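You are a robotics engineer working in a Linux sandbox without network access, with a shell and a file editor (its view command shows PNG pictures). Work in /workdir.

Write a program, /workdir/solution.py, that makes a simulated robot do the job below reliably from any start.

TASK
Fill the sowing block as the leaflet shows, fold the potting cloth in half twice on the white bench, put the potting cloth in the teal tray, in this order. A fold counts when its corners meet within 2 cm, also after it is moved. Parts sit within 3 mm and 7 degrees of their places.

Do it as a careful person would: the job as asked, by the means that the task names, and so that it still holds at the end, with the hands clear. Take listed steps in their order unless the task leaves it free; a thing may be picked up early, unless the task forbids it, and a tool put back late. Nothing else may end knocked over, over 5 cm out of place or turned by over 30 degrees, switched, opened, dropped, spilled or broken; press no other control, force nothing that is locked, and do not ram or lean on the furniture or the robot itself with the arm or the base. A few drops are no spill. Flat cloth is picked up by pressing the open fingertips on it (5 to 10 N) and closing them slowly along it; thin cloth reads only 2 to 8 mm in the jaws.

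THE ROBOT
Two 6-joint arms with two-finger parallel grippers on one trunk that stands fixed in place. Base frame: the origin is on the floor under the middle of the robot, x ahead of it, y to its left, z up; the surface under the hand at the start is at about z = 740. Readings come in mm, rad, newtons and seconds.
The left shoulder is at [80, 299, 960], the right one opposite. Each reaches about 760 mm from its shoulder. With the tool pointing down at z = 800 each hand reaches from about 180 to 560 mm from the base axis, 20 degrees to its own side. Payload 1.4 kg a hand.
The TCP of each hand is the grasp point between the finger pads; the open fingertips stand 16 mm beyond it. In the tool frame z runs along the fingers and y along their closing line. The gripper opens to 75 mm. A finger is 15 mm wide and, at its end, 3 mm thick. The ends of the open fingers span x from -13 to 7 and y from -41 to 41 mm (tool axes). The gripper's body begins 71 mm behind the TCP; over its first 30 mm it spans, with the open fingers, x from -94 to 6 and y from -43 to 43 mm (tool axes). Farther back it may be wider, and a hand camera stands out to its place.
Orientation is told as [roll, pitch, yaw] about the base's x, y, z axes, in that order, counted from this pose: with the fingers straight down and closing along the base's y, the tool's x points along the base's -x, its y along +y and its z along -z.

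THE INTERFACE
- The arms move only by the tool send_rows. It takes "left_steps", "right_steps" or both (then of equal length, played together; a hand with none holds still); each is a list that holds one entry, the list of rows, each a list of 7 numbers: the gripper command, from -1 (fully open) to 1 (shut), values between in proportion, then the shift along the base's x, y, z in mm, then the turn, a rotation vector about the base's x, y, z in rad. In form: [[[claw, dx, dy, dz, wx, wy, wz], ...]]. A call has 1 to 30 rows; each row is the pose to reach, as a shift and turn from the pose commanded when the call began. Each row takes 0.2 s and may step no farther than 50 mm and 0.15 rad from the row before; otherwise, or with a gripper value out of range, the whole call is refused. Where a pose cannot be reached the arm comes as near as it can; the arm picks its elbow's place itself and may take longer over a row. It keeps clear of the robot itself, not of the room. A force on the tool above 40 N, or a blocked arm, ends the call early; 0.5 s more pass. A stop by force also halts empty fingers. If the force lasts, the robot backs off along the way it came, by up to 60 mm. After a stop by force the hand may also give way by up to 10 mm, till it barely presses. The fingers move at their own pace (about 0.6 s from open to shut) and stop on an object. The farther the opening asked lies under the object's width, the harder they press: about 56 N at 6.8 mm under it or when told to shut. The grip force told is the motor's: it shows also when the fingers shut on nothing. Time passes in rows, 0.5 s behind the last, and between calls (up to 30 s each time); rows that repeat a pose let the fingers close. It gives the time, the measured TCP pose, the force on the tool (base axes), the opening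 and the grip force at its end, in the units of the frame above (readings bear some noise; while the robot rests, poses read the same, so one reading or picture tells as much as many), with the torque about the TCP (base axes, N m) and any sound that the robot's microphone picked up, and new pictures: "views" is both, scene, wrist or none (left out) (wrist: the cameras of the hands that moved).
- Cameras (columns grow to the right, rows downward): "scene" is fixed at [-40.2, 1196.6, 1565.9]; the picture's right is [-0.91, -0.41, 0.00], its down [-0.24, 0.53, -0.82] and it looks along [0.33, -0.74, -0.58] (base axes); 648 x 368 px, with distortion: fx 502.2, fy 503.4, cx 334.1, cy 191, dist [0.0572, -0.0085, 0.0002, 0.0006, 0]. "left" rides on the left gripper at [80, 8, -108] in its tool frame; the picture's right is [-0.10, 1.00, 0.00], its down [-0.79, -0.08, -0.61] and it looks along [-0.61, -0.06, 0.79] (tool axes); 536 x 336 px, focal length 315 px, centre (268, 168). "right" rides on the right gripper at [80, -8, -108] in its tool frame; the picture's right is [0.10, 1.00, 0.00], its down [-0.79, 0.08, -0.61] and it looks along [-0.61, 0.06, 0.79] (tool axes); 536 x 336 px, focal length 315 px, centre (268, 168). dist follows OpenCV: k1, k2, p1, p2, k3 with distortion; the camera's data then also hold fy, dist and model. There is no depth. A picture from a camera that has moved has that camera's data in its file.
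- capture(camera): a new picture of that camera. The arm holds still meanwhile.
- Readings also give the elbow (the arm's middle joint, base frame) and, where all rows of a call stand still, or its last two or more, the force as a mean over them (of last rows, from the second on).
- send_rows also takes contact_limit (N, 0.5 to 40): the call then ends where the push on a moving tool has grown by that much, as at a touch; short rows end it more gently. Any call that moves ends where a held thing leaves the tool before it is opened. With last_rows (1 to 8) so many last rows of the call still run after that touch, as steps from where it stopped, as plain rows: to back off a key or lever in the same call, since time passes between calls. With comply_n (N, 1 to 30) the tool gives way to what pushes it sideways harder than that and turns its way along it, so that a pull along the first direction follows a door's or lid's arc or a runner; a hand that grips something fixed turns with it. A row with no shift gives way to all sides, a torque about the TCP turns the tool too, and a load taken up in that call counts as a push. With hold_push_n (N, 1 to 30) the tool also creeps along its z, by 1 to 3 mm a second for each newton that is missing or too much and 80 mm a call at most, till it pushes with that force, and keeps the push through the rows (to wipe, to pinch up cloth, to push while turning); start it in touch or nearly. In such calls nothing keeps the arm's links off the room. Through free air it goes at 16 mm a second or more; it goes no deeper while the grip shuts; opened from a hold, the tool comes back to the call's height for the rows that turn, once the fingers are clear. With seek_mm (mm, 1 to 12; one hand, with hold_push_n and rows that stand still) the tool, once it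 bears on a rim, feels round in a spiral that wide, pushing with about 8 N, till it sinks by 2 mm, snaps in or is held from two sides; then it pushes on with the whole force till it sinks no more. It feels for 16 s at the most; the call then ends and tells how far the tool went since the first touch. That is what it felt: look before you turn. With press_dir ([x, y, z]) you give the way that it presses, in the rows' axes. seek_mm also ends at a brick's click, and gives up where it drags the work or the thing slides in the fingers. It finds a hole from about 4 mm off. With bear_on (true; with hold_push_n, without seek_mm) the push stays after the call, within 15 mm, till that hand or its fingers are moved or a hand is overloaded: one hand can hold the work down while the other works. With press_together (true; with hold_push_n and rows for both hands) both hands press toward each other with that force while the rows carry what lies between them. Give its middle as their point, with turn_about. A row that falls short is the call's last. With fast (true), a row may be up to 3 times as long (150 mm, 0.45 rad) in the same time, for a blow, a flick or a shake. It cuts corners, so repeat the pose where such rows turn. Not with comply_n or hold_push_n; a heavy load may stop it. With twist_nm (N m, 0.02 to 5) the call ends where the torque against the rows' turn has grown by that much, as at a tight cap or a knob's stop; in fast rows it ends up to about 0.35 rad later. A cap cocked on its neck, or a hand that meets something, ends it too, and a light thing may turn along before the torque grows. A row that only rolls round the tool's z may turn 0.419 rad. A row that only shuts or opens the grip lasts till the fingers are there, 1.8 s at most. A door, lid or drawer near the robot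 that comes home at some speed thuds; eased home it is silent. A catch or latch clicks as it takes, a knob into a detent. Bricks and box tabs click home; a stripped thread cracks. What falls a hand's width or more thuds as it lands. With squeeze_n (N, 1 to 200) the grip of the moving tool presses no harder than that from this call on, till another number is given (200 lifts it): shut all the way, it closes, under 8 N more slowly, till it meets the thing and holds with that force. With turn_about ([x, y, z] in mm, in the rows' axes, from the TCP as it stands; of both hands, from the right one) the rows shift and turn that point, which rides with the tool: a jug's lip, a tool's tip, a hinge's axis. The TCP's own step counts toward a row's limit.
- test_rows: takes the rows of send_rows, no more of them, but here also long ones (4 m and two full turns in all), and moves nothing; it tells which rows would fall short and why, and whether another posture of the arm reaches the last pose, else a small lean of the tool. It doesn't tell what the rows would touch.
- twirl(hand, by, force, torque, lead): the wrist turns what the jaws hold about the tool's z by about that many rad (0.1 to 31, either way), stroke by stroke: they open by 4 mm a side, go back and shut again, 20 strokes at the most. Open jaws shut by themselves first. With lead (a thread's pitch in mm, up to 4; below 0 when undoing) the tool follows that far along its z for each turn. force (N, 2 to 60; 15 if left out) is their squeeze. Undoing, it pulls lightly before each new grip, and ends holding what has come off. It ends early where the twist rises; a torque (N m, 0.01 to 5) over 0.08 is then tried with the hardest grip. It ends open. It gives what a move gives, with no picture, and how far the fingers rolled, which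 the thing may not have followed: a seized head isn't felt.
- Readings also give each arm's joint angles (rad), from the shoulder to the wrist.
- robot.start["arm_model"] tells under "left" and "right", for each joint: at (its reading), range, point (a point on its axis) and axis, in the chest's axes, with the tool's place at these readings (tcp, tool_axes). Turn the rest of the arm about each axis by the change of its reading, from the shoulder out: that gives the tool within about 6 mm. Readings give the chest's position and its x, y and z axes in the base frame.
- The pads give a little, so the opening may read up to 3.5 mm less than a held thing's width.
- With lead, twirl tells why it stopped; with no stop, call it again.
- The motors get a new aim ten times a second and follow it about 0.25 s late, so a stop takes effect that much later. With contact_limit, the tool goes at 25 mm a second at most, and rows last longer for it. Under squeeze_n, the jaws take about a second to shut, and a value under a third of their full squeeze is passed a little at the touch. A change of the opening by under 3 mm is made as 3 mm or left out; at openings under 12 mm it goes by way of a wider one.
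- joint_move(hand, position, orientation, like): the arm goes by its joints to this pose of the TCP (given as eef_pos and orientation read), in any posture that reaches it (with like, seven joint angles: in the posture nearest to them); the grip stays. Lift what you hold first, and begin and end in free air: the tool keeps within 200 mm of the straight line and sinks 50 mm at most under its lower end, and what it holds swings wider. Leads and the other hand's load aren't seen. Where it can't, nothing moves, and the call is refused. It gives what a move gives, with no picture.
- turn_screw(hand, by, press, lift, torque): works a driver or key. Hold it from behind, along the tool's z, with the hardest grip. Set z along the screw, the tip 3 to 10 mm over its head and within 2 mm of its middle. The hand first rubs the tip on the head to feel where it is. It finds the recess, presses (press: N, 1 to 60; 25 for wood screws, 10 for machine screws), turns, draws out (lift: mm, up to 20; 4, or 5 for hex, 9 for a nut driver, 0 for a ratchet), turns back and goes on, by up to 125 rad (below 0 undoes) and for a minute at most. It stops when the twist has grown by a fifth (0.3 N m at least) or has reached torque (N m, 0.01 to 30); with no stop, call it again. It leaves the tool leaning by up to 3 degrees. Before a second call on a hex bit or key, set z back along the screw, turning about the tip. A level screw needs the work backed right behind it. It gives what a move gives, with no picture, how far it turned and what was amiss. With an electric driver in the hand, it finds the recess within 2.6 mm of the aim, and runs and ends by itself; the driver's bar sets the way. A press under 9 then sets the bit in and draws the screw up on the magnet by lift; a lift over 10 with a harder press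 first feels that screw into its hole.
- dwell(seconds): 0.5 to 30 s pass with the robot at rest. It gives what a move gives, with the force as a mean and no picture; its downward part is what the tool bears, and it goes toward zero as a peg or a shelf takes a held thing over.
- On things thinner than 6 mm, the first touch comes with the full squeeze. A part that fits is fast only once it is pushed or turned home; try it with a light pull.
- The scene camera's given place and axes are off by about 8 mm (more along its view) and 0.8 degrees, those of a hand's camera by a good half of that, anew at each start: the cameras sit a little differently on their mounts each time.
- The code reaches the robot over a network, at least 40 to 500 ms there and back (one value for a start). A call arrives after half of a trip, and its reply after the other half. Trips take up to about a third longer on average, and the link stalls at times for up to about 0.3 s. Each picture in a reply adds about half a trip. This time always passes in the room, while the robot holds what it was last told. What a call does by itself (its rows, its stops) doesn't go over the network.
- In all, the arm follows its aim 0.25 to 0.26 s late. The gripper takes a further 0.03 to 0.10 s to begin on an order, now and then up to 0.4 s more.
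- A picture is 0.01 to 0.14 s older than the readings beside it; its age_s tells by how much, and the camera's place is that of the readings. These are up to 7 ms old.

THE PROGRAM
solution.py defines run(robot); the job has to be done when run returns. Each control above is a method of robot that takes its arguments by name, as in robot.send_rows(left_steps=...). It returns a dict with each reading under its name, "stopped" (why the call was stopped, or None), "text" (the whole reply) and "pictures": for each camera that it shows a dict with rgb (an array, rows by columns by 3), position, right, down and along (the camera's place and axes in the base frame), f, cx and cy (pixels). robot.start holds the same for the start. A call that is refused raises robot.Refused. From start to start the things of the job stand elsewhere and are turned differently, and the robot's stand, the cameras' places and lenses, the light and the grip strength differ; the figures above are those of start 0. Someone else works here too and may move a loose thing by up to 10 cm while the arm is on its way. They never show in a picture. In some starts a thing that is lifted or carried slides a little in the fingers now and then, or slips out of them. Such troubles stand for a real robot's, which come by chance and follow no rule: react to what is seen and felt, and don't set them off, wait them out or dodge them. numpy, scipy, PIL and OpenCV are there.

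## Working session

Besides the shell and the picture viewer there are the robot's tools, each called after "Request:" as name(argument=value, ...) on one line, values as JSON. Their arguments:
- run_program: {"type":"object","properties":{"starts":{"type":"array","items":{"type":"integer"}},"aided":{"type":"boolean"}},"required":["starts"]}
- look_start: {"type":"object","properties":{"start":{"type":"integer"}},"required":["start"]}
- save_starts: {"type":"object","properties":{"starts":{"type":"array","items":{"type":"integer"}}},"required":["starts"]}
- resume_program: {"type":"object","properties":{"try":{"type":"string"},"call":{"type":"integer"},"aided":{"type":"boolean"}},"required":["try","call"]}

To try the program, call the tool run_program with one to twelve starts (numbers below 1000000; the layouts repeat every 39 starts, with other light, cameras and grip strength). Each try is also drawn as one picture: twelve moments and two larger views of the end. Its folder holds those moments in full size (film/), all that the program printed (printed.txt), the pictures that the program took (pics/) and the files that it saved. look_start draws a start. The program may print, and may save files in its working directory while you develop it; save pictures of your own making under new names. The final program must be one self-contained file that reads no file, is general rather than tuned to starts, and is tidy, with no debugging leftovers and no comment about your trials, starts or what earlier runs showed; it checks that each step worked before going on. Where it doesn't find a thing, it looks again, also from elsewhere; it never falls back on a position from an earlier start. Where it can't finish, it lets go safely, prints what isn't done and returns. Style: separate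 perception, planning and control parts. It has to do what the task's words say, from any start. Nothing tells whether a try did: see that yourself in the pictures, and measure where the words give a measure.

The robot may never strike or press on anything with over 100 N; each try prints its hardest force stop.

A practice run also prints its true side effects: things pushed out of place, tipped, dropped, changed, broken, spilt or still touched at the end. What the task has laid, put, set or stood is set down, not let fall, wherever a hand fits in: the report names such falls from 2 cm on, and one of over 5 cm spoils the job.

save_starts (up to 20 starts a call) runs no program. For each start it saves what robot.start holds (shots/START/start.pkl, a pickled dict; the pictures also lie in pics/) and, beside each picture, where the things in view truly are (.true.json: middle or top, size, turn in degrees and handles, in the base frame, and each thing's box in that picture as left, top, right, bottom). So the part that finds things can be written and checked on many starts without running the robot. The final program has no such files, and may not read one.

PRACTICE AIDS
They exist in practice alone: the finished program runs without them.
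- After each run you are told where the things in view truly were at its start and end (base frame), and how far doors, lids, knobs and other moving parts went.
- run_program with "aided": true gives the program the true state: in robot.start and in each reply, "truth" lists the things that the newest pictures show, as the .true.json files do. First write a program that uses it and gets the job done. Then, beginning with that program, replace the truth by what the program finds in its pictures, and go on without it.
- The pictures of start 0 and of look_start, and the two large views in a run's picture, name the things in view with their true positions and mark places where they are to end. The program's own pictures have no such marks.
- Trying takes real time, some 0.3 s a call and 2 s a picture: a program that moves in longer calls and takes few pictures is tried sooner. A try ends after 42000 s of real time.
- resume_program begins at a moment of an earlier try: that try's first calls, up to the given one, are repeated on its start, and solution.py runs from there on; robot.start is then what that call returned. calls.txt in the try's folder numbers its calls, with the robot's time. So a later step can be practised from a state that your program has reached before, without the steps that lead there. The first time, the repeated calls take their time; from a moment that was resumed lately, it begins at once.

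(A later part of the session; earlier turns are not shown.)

```bash
cd /workdir; cat src/00_head.py src/10_things.py src/46_folds.py
```

```text
"""Fill the sowing block, fold the potting cloth twice and put it in the teal tray.

Lengths are in mm and angles in rad. Poses are 4x4 matrices, in the base frame unless said otherwise.
The file runs from geometry and the models of the things through perception, planning and control to the job.
"""
import itertools
from dataclasses import dataclass

import cv2
import numpy as np
from scipy.optimize import least_squares
from scipy.spatial.transform import Rotation

DEG = np.pi / 180
UP = np.array([0.0, 0.0, 1.0])


class Failure(Exception):
    """A step that did not work."""


# ======================================================================================================
# Geometry
# ======================================================================================================

def rot(vector):
    return Rotation.from_rotvec(vector).as_matrix()


def rotvec(matrix):
    return Rotation.from_matrix(matrix).as_rotvec()


def unit(vectors):
    return vectors / np.maximum(np.linalg.norm(vectors, axis=-1, keepdims=True), 1e-9)


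def wrap(angle):
    return (angle + np.pi) % (2 * np.pi) - np.pi


def heading(vector):
    return np.arctan2(vector[..., 1], vector[..., 0])


def grid_of(*axes):
    """All combinations of the values on the axes, one to a row."""
    return np.stack(np.meshgrid(*axes, indexing="ij"), -1).reshape(-1, len(axes)).astype(float)


def about(axis, angles):
    """Turns about a coordinate axis, for one angle or an array of them."""
    i, j = (axis + 1) % 3, (axis + 2) % 3
    turns = np.zeros(np.shape(angles) + (3, 3))
    turns[..., axis, axis] = 1
    turns[..., i, i] = turns[..., j, j] = np.cos(angles)
    turns[..., j, i] = np.sin(angles)
    turns[..., i, j] = -np.sin(angles)
    return turns


def pose_of(position, axes=np.eye(3)):
    position = np.asarray(position, float)
    pose = np.zeros(np.broadcast_shapes(position.shape[:-1], axes.shape[:-2]) + (4, 4))
    pose[..., :3, :3], pose[..., :3, 3], pose[..., 3, 3] = axes, position, 1
    return pose


def apply(pose, points):
    """Points given in the pose's frame, in the outer frame; a stack of poses gives a stack of points."""
    points = np.asarray(points, float)
    origin = pose[..., :3, 3] if points.ndim == 1 else pose[..., None, :3, 3]
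    return points @ np.swapaxes(pose[..., :3, :3], -1, -2) + origin


def nudged(pose, twist):
    """The pose shifted by twist[:3] and turned about its own origin by twist[3:], in outer axes."""
    return pose_of(pose[..., :3, 3] + twist[..., :3], rot(twist[..., 3:]) @ pose[..., :3, :3])


def twist_between(start, end):
    turn = end[..., :3, :3] @ np.swapaxes(start[..., :3, :3], -1, -2)
    return np.concatenate([end[..., :3, 3] - start[..., :3, 3], rotvec(turn)], -1)


def shifted(pose, shift):
    return pose_of(pose[..., :3, 3] + shift, pose[..., :3, :3])


def tool_pose(position, yaw=0.0, tilt=0.0, lean=0.0):
    """Fingers down and closing across the yaw; tilt points them ahead, lean to the left."""
    return pose_of(position, about(2, yaw) @ about(0, lean) @ about(1, np.pi - np.asarray(tilt)))


def poses_between(start, end, step, turn=0.11):
    """Evenly spaced poses after start up to end."""
    twist = twist_between(start, end)
    size = np.linalg.norm(twist.reshape(-1, 2, 3), axis=2) / [step, turn]
    return np.array([nudged(start, twist * share) for share in np.linspace(0, 1, int(size.max()) + 2)[1:]])


class Kinematics:
    """An arm as heading, shoulder, elbow, wrist pitch, wrist swing and roll; works on stacks of poses."""

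    LIMITS = np.array([[-2.4, 2.4], [-1.45, 1.95], [0.36, 2.7], [-1.2, 1.72], [-1.45, 1.45], [-1.93, 1.93]])

    def __init__(self, start, side):
        model = start["arm_model"][side]
        points, axes = np.array(model["point"]), np.array(model["axis"])
        wrist = points[5] + axes[5] * ((points[6] - points[5]) @ axes[5])
        self.base = np.array(start["chest position"]) + [points[0, 0], points[0, 1], points[1, 2]]
        self.setback = np.linalg.norm((points[1] - points[0])[:2])
        self.links = np.linalg.norm([points[3] - points[1], points[4] - points[3], wrist - points[4]], axis=1)
        self.hand = np.array(model["tool_axes"]) @ (model["tcp"] - wrist)

    def chain(self, joints):
        """The places of shoulder, elbow, wrist pitch joint and wrist centre."""
        pitch = np.cumsum(joints[..., 1:4], -1)
        zero = np.zeros_like(pitch[..., :1])
        out = self.setback + np.cumsum(np.concatenate([zero, self.links * np.sin(pitch)], -1), -1)
        up = np.cumsum(np.concatenate([zero, self.links * np.cos(pitch)], -1), -1)
        return self.base + np.stack([out * np.cos(joints[..., :1]), out * np.sin(joints[..., :1]), up], -1)

    def forward(self, joints):
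        axes = (about(2, joints[..., 0]) @ about(1, joints[..., 1:4].sum(-1))
                @ about(0, joints[..., 4]) @ about(2, joints[..., 5]))
        return pose_of(self.chain(joints)[..., 3, :] + axes @ self.hand, axes)

    def inverse(self, pose):
        wrist = apply(pose, -self.hand) - self.base
        bearing = heading(wrist)
        axes = about(2, -bearing) @ pose[..., :3, :3]
        pitch = np.arctan2(axes[..., 0, 2], axes[..., 2, 2]) % (2 * np.pi)
        swing = -np.arcsin(np.clip(axes[..., 1, 2], -1, 1))
        roll = np.arctan2(axes[..., 1, 0], axes[..., 1, 1])
        upper, fore, last = self.links
        out = np.hypot(wrist[..., 0], wrist[..., 1]) - self.setback - last * np.sin(pitch)
        up = wrist[..., 2] - last * np.cos(pitch)
        elbow = np.arccos(np.clip((out**2 + up**2 - upper**2 - fore**2) / (2 * upper * fore), -1, 1))
        shoulder = np.arctan2(out, up) - np.arctan2(fore * np.sin(elbow), upper + fore * np.cos(elbow))
        return np.stack([bearing, shoulder, elbow, pitch - shoulder - elbow, swing, roll], -1)

    def levers(self, joints):
        """How hard the hand's weight turns each joint, in units of a 300 mm lever."""
        pose, chain = self.forward(joints), self.chain(joints)
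        arms = apply(pose, [-44.0, 0.0, -130.0])[..., None, :] - chain
        plane = about(2, joints[..., 0])
        swing_axis = (plane @ about(1, joints[..., 1:4].sum(-1)))[..., 0]
        axes = np.stack([plane[..., 1]] * 3 + [swing_axis], -2)
        levers = np.zeros(joints.shape)
        levers[..., 1:5] = (np.cross(arms, -UP) * axes).sum(-1) / 300
        return levers


# ======================================================================================================
# The things: hand, block and parts
# ======================================================================================================

BENCH = 740.0
TRUNK_MIDDLE, TRUNK_HALF = np.array([0.0, 0.0, 827.0]), np.array([160.0, 430.0, 33.0])


def line_points(start, end, step):
    """Points along a line, away from its ends, and its direction at each."""
    start, end = np.asarray(start, float), np.asarray(end, float)
    count = max(2, int(np.linalg.norm(end - start) / step))
    shares = np.arange(1, count + 1)[:, None] / (count + 1)
    return start + (end - start) * shares, np.tile(unit(end - start), (count, 1))


def box_distance(points, half):
    """Distance from points to a box around the origin; below zero inside."""
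    beyond = np.abs(points) - half
    return np.linalg.norm(np.maximum(beyond, 0), axis=-1) + np.minimum(beyond.max(-1), 0)


def joined(pieces):
    return tuple(np.concatenate(column) for column in zip(*pieces))


class Hand:
    """The gripper's shape in the tool frame."""

    OPEN = 75.0
    TIP = 16.0
    FINGER_OUTLINE = np.array([[6.4, 23, -50], [6, 7.2, -11.3], [5.9, 2.4, 16], [5, 0, 16], [-5.2, 0, 16],
                               [-17.2, 0, 2.9], [-40.7, 0, -33]])

    @classmethod
    def outline(cls, gap):
        corners = [(cls.FINGER_OUTLINE + [0, gap / 2, 0]) * [1, side, 1] for side in (1, -1)]
        return joined(line_points(a, b, 2.5) for finger in corners for a, b in zip(finger, finger[1:]))

    @classmethod
    def hulls(cls, gap):
        """Convex pieces that together cover what the hand's own camera sees of it."""
        tip = [[6, 0, 16], [6, 2.4, 16], [-5.2, 0, 16], [-17.2, 0, 2.9], [6, 7.2, -11.3], [6, 0, -11.3], [-27, 0, -12]]
        root = [[6, 7.2, -11.3], [6, 0, -11.3], [-27, 0, -12], [6.4, 23, -50], [6.4, 24, -70], [6, 0, -70], [-65, 0, -70]]
        plate = grid_of([8, -30], [-70, 70], [-63, -75])
        return [(np.array(piece) + [0, gap / 2, 0]) * [1, side, 1] for piece in (tip, root) for side in (1, -1)] + [plate]

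    @classmethod
    def balls(cls, gap):
        """Rows of x, y, z and radius that fill the fingers, the body and the camera."""
        rows = []
        for z in (14.5, 9, 2, -6, -15, -25, -36, -48, -58):
            back = np.interp(z, [-47, -33, -14, 4, 16], [-88, -58, -38, -19, -7])
            radius = np.interp(z, [-50, -11, 16], [23, 7.2, 2.6]) / 2
            for x in np.linspace(back + radius, 6 - radius, int((6 - back) / (4 + radius)) + 1):
                rows += [[x, side * (gap / 2 + radius), z, radius] for side in (1, -1)]
        rows += [[x, y, -77, 15] for x in (-82, -57, -32, -7) for y in (-42, -14, 14, 42)]
        rows += [[x, 0, -122, 9] for x in (0, 18, 36, 54, 72)]
        return np.array(rows + [[90, 0, -122, 24], [-44, 0, -115, 36], [-44, 0, -185, 70]])

    @classmethod
    def on_tips(cls, tips, axes):
        """Tool poses with the fingers' ends over the given points and their lowest corner at that height."""
        corners = apply(pose_of(np.zeros(3), axes), grid_of([-5.2, 5.9], [-4, 4], [0]))
        return pose_of(tips - axes[..., 2] * cls.TIP - corners[..., 2].min(-1)[..., None] * UP, axes)


class Block:
    """The sowing block. Its frame lies in the middle of its top, with y toward the colour marks."""

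    HALF = np.array([128.0, 58.0])
    HEIGHT = 28.0
    TOP = BENCH + HEIGHT
    CHAMFER = 1.2
    HOLE_DEPTH = 18.0
    HOLES = np.array([[x, y, 0.0] for y in (30, -30) for x in (-102, -51, 0, 51, 102)])
    BORES = np.array([24, 24, 24, 24, 24, 38, 32, 28, 31, 26]) / 2
    CORNERS = np.c_[HALF * [[-1, -1], [1, -1], [1, 1], [-1, 1]], np.zeros(4)]

    @classmethod
    def outline(cls, eye):
        """The edges seen from a point: points and directions."""
        pieces = []
        for a, b in zip(cls.CORNERS, np.roll(cls.CORNERS, -1, 0)):
            pieces.append(line_points(a, b, 4))
            if (eye - a) @ np.cross(b - a, UP) > 0:
                pieces.append(line_points(a - cls.HEIGHT * UP, b - cls.HEIGHT * UP, 4))
        for hole in cls.HOLES[:5]:
            mark = hole + [[-12, 16.5, 0.2], [12, 16.5, 0.2], [12, 25, 0.2], [-12, 25, 0.2]]
            pieces += [line_points(a, b, 3) for a, b in zip(mark, np.roll(mark, -1, 0))]
        turns = about(2, np.arange(32) * np.pi / 16)
        for hole, bore in zip(cls.HOLES, cls.BORES):
            inner = hole + turns[..., 0] * bore - cls.CHAMFER * UP
            covered = ((eye - inner) * turns[..., 0]).sum(1) > (eye - inner)[:, 2]
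            pieces.append((np.where(covered[:, None], hole + turns[..., 0] * (bore + cls.CHAMFER), inner), turns[..., 1]))
        return joined(pieces)

    @classmethod
    def hull(cls):
        return np.r_[cls.CORNERS, cls.CORNERS - cls.HEIGHT * UP]

    @classmethod
    def distance(cls, points):
        """Distance from points in the block's frame to its body."""
        return box_distance(points + cls.HEIGHT / 2 * UP, np.r_[cls.HALF, cls.HEIGHT / 2])


class Outline:
    """A level rectangle by half its size, with five stations on each side from +x round to -y; bulges move them outward."""

    def __init__(self, half, bulges=0.0):
        self.half = np.array(half, float)
        self.normals = np.repeat(about(2, np.arange(4) * np.pi / 2)[..., 0], 5, 0)
        along = np.cross(UP, self.normals) * np.tile([-0.9, -0.45, 0, 0.45, 0.9], 4)[:, None]
        self.points = (self.normals + along) * np.r_[half, 0] + self.normals * np.reshape(bulges, (-1, 1))


class Cloth:
    """The potting cloth with its wavy hem: open, folded once and folded twice. The last fold lies at -x of its frame."""

    TOP = BENCH + 1
    OPEN = Outline([171, 162], [[1, 0, 7, 2, 1], [-5, -12, -8, -7, 0], [1, -10, -6, -6, 2], [-1, -1, 8, 5, 5]])
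    STRIP = Outline([84, 162])
    PACKET = Outline([81, 85])


class Tray:
    """The teal tray. Its frame lies on the bench under its middle."""

    INNER = np.array([107.0, 117.0])
    OUTER = Outline(INNER + 4)
    FLOOR, RIM = BENCH + 4, BENCH + 25


def frame_at(position, yaw):
    """A level pose on the open cloth's top."""
    position = np.asarray(position, float)
    return pose_of(np.concatenate([position[..., :2], np.full(position.shape[:-1] + (1,), Cloth.TOP)], -1), about(2, yaw))


def place_of(frame):
    """The x, y and yaw of a level frame."""
    return np.r_[frame[:2, 3], heading(frame[:3, 0])]


# ======================================================================================================
# Planning: work on the cloth
# ======================================================================================================

def border_of(low, high, count=7):
    """Points around a level rectangle."""
    points = grid_of(np.linspace(low[0], high[0], count), np.linspace(low[1], high[1], count), [0])
    return points[(np.isin(points[:, 0], (low[0], high[0]))) | np.isin(points[:, 1], (low[1], high[1]))]


class Site:
    """The bench's front edge and the things around the cloth: the filled block, the tray and the leaflet behind the block."""

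    def __init__(self, edge, block, tray):
        self.edge, self.tray = edge, tray
        leaning = pose_of([block[0, 3] + 80, 0, BENCH], about(1, 20 * DEG)) @ pose_of([100, 330, 100])
        self.boxes = {"block": (block, np.r_[Block.HALF, 72]), "tray": (tray, np.r_[Tray.OUTER.half, Tray.RIM - BENCH]),
                      "leaflet": (leaning, np.array([100, 400, 200]))}

    def room(self, points, names=None):
        distances = [box_distance(apply(np.linalg.inv(pose), points), half)
                     for name, (pose, half) in self.boxes.items() if names is None or name in names]
        return np.minimum.reduce(distances)

    def strains(self, rig, tools, gap, names=None):
        """How far tool poses go past the comfortable limits of an arm and its surroundings; 2 is too far."""
        kinematics, joints = rig.kinematics, rig.joints_for(tools, 1)
        miss = np.linalg.norm(rig.tool(joints)[..., :3, 3] - tools[..., :3, 3], axis=-1)
        past = np.maximum(kinematics.LIMITS[:, 0] + [0.05, 0.05, 0.2, 0.05, 0.05, 0.07] - joints, joints - kinematics.LIMITS[:, 1] + 0.06)
        balls = Hand.balls(gap)
        balls = balls[balls[:, 2] < -10][::3]
        centres = apply(tools, balls[:, :3])
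        room = np.minimum(self.room(centres, names), centres[..., 2] - BENCH + 6) - balls[:, 3]
        others = np.stack([(miss - 4) / 3, (14 - body_clearance(kinematics, joints, Hand.OPEN)) / 4, (12 - room.min(-1)) / 4], -1)
        return np.maximum(np.concatenate([past / [0.02, 0.02, 0.08, 0.025, 0.02, 0.025], others], -1), 0), joints


def best_values(rate, seeds, steps):
    """Least squares over stacked trials; rate gives strains and dislikes. Returns values and their worst strain."""
    def misses(trials):
        return np.concatenate([part.reshape(len(trials), -1) for part in rate(trials)], 1)

    def slopes(values):
        table = misses(values + np.r_[np.zeros((1, len(steps))), np.diag(steps * 0.02)])
        return (table[1:] - table[0]).T / (steps * 0.02)

    fits = [least_squares(lambda values: misses(values[None])[0], seed, slopes, x_scale=steps, max_nfev=40, ftol=1e-3) for seed in seeds]
    values = min(fits, key=lambda fit: fit.cost).x
    return values, rate(values[None])[0].max()


def leaving(tool):
    """The way out of the laid cloth: back along the fingers, then up."""
    back = tool @ pose_of([0, 0, -35])
    return np.stack([back, shifted(back, 85 * UP)], -3)


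class Fold:
    """Both hands pinch up a ridge across the cloth, lift it till the two halves hang, and lay these down trailing.

    The ridge's frame has y along the ridge and x toward the half that ends on top. The values of a plan are the
    place and yaw of that frame at the end and, for both hands, the tilt along the ridge at the pinch and
    afterwards, and the lean toward the trailing cloth when lifted, at touchdown and at the end.
    """

    SKIM = 50.0

    def __init__(self, site, rigs, spots, facings, gaps, trailing, half):
        self.site, self.rigs, self.gaps, self.half = site, rigs, gaps, half
        along = unit(np.cross(spots[0] - spots[1], UP))
        self.ridge = frame_at(np.mean(spots, 0), heading(along * np.sign(along @ trailing)))
        self.offsets = apply(np.linalg.inv(self.ridge), spots)[:, 1]
        self.yaws = np.sign(self.offsets) * facings * 90 * DEG
        hang = half[0] - 24
        high, slope = hang + 45, 20 + (hang - 47) / np.tan(37 * DEG)
        self.touchdown = slope + self.SKIM + 10
        # Share of the way to the laying frame, x in it, height, step apart, share of the second tilt and of the three leans.
        self.stations = np.array([
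            [0, 0, 110, 40, 0, 0, 0, 0], [0, 0, 45, 0, 0, 0, 0, 0], [0, 0, 0, 0, 0, 0, 0, 0], [0, 0, high, 0, 0.2, 1, 0, 0],
            [1, self.touchdown, high, 0, 1, 0, 1, 0], [1, self.touchdown, hang + 10, 0, 1, 0, 1, 0],
            [1, slope + self.SKIM, hang - 20, 0, 1, 0, 0.9, 0.1], [1, slope, hang - 25, 0, 1, 0, 0.7, 0.3],
            [1, 20, 22, 0, 1, 0, 0, 1], [1, 0, 8, 0, 1, 0, 0, 1]])

    def between(self, first, counts):
        """So many stations on each leg from the given station on."""
        legs = zip(self.stations[first:], self.stations[first + 1:], counts)
        return np.concatenate([np.linspace(start, end, count + 1)[1:] for start, end, count in legs])

    def frames(self, values, stations):
        start, share = place_of(self.ridge), stations[:, 0]
        end = values[..., None, :3] + about(2, values[..., 2])[..., None, :, 0] * (stations[:, 1] / np.maximum(share, 1e-9))[:, None]
        turn = wrap(end[..., 2] - start[2])
        frames = frame_at(start + (end - start) * share[:, None], start[2] + turn * share)
        return shifted(frames, stations[:, 2:3] * UP)

    def tools(self, values, stations):
        frames, courses = self.frames(values, stations), []
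        for hand, (offset, yaw) in enumerate(zip(self.offsets, self.yaws)):
            tilts, leans = values[..., 3 + hand:7:2], values[..., 7 + hand::2]
            tilt = tilts[..., :1] + (tilts[..., 1:] - tilts[..., :1]) * stations[:, 4]
            axes = frames[..., :3, :3] @ about(1, -leans @ stations[:, 5:8].T) @ about(2, yaw) @ about(1, np.pi - tilt)
            tips = frames[..., :3, 3] + frames[..., :3, 1] * (offset + np.sign(offset) * stations[:, 3:4])
            courses.append(Hand.on_tips(tips, axes))
        return courses

    def strains(self, values):
        stations = np.r_[self.stations[:1], self.between(0, (1, 1, 2, 5, 1, 1, 1, 2, 1))]
        parts, balls = [], []
        for rig, gap, tools in zip(self.rigs, self.gaps, self.tools(values, stations)):
            strains, joints = self.site.strains(rig, np.concatenate([tools, leaving(tools[:, -1])], 1), gap)
            parts.append(strains)
            balls.append(arm_balls(rig.kinematics, joints))
        frames, width = self.frames(values, stations), self.half[1]
        hanging = apply(frames[:, 4:10], grid_of([0], np.linspace(-width, width, 7), [35 - self.stations[3, 2]]))
        swept = apply(frames[:, -1], border_of([-10, -width], [self.touchdown + 15, width], 9))
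        laid = apply(frames[:, -1], border_of([-10, -width], [self.half[0] - 10, width], 2))
        cloth = [(18 - room_between(*balls)) / 4, (25 - self.site.room(hanging, ("block", "leaflet"))) / 10,
                 (6 - self.site.room(swept)) / 12, (self.site.edge + 4 - laid[..., 0]) / 8, (TRUNK_HALF[0] + 20 - swept[..., 0]) / 15]
        return np.concatenate([np.maximum(part, 0).reshape(len(values), -1) for part in parts + cloth], 1)

    def plan(self, liked, leeway, steadiness):
        """The values nearest to the liked ones that the arms can carry out; steadiness is the leeway between the two tilts."""
        def rate(values):
            return self.strains(values), np.c_[(values - liked) / leeway, (values[:, 5:7] - values[:, 3:5]) / steadiness]

        self.values, strain = best_values(rate, liked + leeway * np.array([[0], [0.7], [-0.7]]), leeway)
        return strain


def first_fold(site, rigs, cloth, shifts=(-3, -3), reach=(126, -134), leans=(20, 20)):
    """Across the open cloth's middle, laid away from the robot: the far half ends below, and its hem peeps out."""
    spots = apply(cloth.frame, [[shifts[0], reach[0], 0], [shifts[1], reach[1], 0]])
    fold = Fold(site, rigs, spots, np.array([-1, -1]), (48, 48), -cloth.frame[:3, 0], Cloth.OPEN.half)
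    liked = np.r_[max(site.edge + 175, 420), -60, np.array([180, 12, 12, 12, 12, 0, 0, 0, 0, *leans]) * DEG]
    return fold, fold.plan(liked, np.r_[20, 70, np.array([6, 6, 6, 8, 8, 10, 10, 10, 10, 8, 8]) * DEG], 3 * DEG)


def second_fold(site, rigs, strip, shifts=(-2, -1), insets=(28, 10), gaps=(48, 48), lean=36):
    """Across the strip's middle, with one hand by the first fold and one on the lower hem, laid toward the robot."""
    fold_side, open_side = apply(np.linalg.inv(strip.frame), strip.points)[[12, 2], 0]
    spots = apply(strip.frame, [[fold_side + insets[0], shifts[0], 0], [open_side - insets[1], shifts[1], 0]])
    fold = Fold(site, rigs, spots, np.array([-1, -1]), gaps, strip.frame[:3, 1], Cloth.STRIP.half[::-1])
    liked = np.r_[max(site.edge + 30, 310), strip.frame[1, 3], np.array([0, 24, 24, 24, 24, 0, 0, 0, 0, lean, lean]) * DEG]
    return fold, fold.plan(liked, np.r_[40, 40, np.array([20, 6, 6, 8, 8, 15, 15, 15, 15, 8, 8]) * DEG], 3 * DEG)


class Slide:
    """One hand presses its open fingertips on the cloth and takes it along an arc over the bench.

    The spot is chosen so that a plain pull there gives the wanted turn, since a twist makes the layers slip. The
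    values of a plan are the cloth's place and yaw at the end, the spot and the hand's yaw in the cloth's frame,
    and the hand's tilt at the start and at the end.
    """

    def __init__(self, site, rig, cloth, low, high):
        self.site, self.rig, self.start, self.half = site, rig, place_of(cloth.frame), cloth.outline.half
        self.low, self.high = np.array(low), np.array(high)

    def frames(self, values, shares):
        turn = wrap(values[..., 2:3] - self.start[2])
        chord = ((values[..., :2] - self.start[:2]) @ [1, 1j])[..., None]
        part = chord * np.exp(0.5j * turn * (shares - 1)) * shares * np.sinc(shares * turn / 2 / np.pi) / np.sinc(turn / 2 / np.pi)
        return frame_at(self.start[:2] + np.stack([part.real, part.imag], -1), self.start[2] + turn * shares)

    def tools(self, values, shares):
        hands = self.frames(values, shares) @ pose_of(values[..., None, 3:6] * [1, 1, 0], about(2, values[..., 5:6]))
        tilt = values[..., 6:7] + (values[..., 7:8] - values[..., 6:7]) * shares
        return Hand.on_tips(hands[..., :3, 3], hands[..., :3, :3] @ about(1, np.pi - tilt))

    def strains(self, values):
        shares = np.linspace(0, 1, 6)
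        tools = self.tools(values, shares)
        arm = self.site.strains(self.rig, np.concatenate([tools, shifted(tools[:, [0, -1]], 110 * UP)], 1), Hand.OPEN)[0]
        tips = values[:, None, 3:5] + about(2, values[:, 5])[:, None, :2, 1] * [[39], [-39]]
        border = apply(self.frames(values, shares), border_of(-self.half, self.half, 9))
        room, ahead = self.site.room(border), border[..., 0] - self.site.edge
        parts = [arm, (self.low - tips) / 4, (tips - self.high) / 4, (np.minimum(room[:, :1], 10) - room) / 8,
                 (np.minimum(ahead[:, :1], 0) - ahead) / 25]
        return np.concatenate([np.maximum(part, 0).reshape(len(values), -1) for part in parts], 1)

    def dislikes(self, values):
        """The twist that the fingertips must add to the pull, and how far they are from the cloth's leading side."""
        turn, radius = wrap(values[:, 2] - self.start[2]), 0.54 * np.linalg.norm(self.half)
        way = (values[:, :2] - self.start[:2]) @ [1, 1j] * np.exp(-1j * (self.start[2] + turn / 2)) / np.sinc(turn / 2 / np.pi)
        effort = np.hypot(np.abs(way), turn * radius) + 5
        pull = np.conj(values[:, 3:5] @ [1, 1j]) * way
        return np.c_[(turn * radius**2 - pull.imag) / effort / 25, (0.8 * self.half.min() * np.abs(way) - pull.real) / effort / 70]

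    def plan(self, goal, leeway):
        """The plan that comes nearest to the goal's place and yaw; gives its cost and its worst strain."""
        def rate(values):
            return self.strains(values), np.c_[(values[:, :3] - goal) / leeway, self.dislikes(values), values[:, 6:] / (35 * DEG)]

        turn = wrap(goal[2] - self.start[2])
        facing = heading((goal[:2] + self.start[:2]) / 2 - self.rig.kinematics.base[:2]) - self.start[2] - turn / 2
        seeds = [np.r_[goal, 0, 0, facing + swing, 0.2, 0.2] for swing in (0, -0.8, 0.8)]
        self.values, strain = best_values(rate, seeds, np.r_[leeway, 30, 30, 0.3, 0.2, 0.2])
        return sum((part**2).sum() for part in rate(self.values[None])), strain


def best_slide(site, rigs, cloth, goal, leeway):
    """The better arm's slide toward the goal, with the fingertips on all layers and off the springy folds."""
    half = cloth.outline.half
    low, high = 30 - half, half - 30
    if cloth.outline is not Cloth.OPEN:
        low[0] += 15
    if cloth.outline is Cloth.PACKET:
        high[1] -= 15
    slides = [Slide(site, rig, cloth, low, high) for rig in rigs]
    ratings = [slide.plan(goal, leeway) for slide in slides]
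    best = ratings.index(min(ratings))
    return slides[best], ratings[best][1]


class Haul:
    """A hand grips the packet across its last fold, raises that edge and trails the rest over the tray's rim.

    The goal is the packet's frame in the tray. The values of a plan are the hand's tilt along the fold at the grip
    and at the end, and its lean toward the trailing cloth.
    """

    GAP, HIGH = 50.0, 65.0
    LEAN, BITE, SIDE = 40 * DEG, (-6, 20), 0

    def __init__(self, site, rig, packet, goal, facing):
        self.site, self.rig, self.facing = site, rig, facing
        fold = packet.frame @ pose_of([apply(np.linalg.inv(packet.frame), packet.points[12])[0], self.SIDE, 0])
        goal = goal @ pose_of([0, self.SIDE, 0])
        # The frame, x and height of the lower fingertip, the gap, and the share of the second tilt and lean.
        stations = [(fold, self.BITE[0] - 25, 110, self.GAP, 0), (fold, self.BITE[0] - 20, 35, self.GAP, 0), (fold, self.BITE[0], 1, self.GAP, 0),
                    (fold, self.BITE[1], 1, 0, 0), (fold, 0, self.HIGH, 0, 0.1), (goal, 85, self.HIGH, 0, 0.5), (goal, -25, self.HIGH, 0, 0.9),
                    (goal, -66, 30, 0, 1), (goal, -70, 12, 0, 1)]
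        self.frames = np.array([frame @ pose_of([x, 0, z]) for frame, x, z, _, _ in stations])
        self.gaps, self.shares = np.array([station[3:] for station in stations]).T

    def tools(self, values):
        tilt, lean = (values[..., k:k + 1] + (values[..., k + 1:k + 2] - values[..., k:k + 1]) * self.shares for k in (0, 2))
        leaning = self.frames[:, :3, :3] @ about(1, -lean)
        tips = self.frames[:, :3, 3] + leaning[..., 0] * self.gaps[:, None] / 2
        tools = Hand.on_tips(tips, leaning @ about(2, self.facing * np.pi / 2) @ about(1, np.pi - tilt))
        return np.concatenate([tools, leaving(tools[..., -1, :, :])], -3)

    def plan(self):
        """Gives the cost and the worst strain of the best plan."""
        def rate(values):
            tools = self.tools(values)
            strains = [self.site.strains(self.rig, tools[:, :3], self.GAP)[0], self.site.strains(self.rig, tools[:, 3:], 20, ("block", "leaflet"))[0]]
            return np.concatenate(strains, 1), np.c_[(values - liked) / leeway, (values[:, 1] - values[:, 0]) / (15 * DEG)]

        liked, leeway = np.array([0, 0, self.LEAN, 28 * DEG]), np.array([25, 25, 3, 10]) * DEG
        self.values, strain = best_values(rate, [liked, liked + leeway * [1, 1, 0, -1]], leeway)
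        return sum((part**2).sum() for part in rate(self.values[None])), strain


def best_haul(site, rig, packet):
    """The best haul into the tray, or None if the packet lies badly for it, and the place and yaw where it lies well."""
    plans = []
    for quarter, facing in itertools.product(range(4), (1, -1)):
        goal = frame_at(site.tray[:2, 3], heading(site.tray[:3, 0]) + quarter * np.pi / 2)
        if goal[1, 0] > 0.5:
            start = apply(goal, [240, 0, 0])
            start[0] = np.clip(start[0], site.edge + 130, 520)
            place = np.r_[start[:2], heading(start - apply(goal, [85, 0, 0]))]
            ready = abs(wrap(heading(packet.frame[:3, 0]) - heading(packet.frame[:3, 3] - apply(goal, [85, 0, 0])))) < 20 * DEG
            ready &= abs(wrap(heading(packet.frame[:3, 0]) - heading(goal[:3, 0]))) < 40 * DEG
            haul = Haul(site, rig, packet if ready else Trace(Cloth.PACKET, frame_at(place, place[2]), packet.offsets), goal, facing)
            cost, strain = haul.plan()
            plans.append((cost + 3 * ~ready + (wrap(place[2] - heading(goal[:3, 0])) / (20 * DEG))**2, haul if ready and strain < 2 else None, place))
    return min(plans, key=lambda plan: plan[0])[1:]
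```

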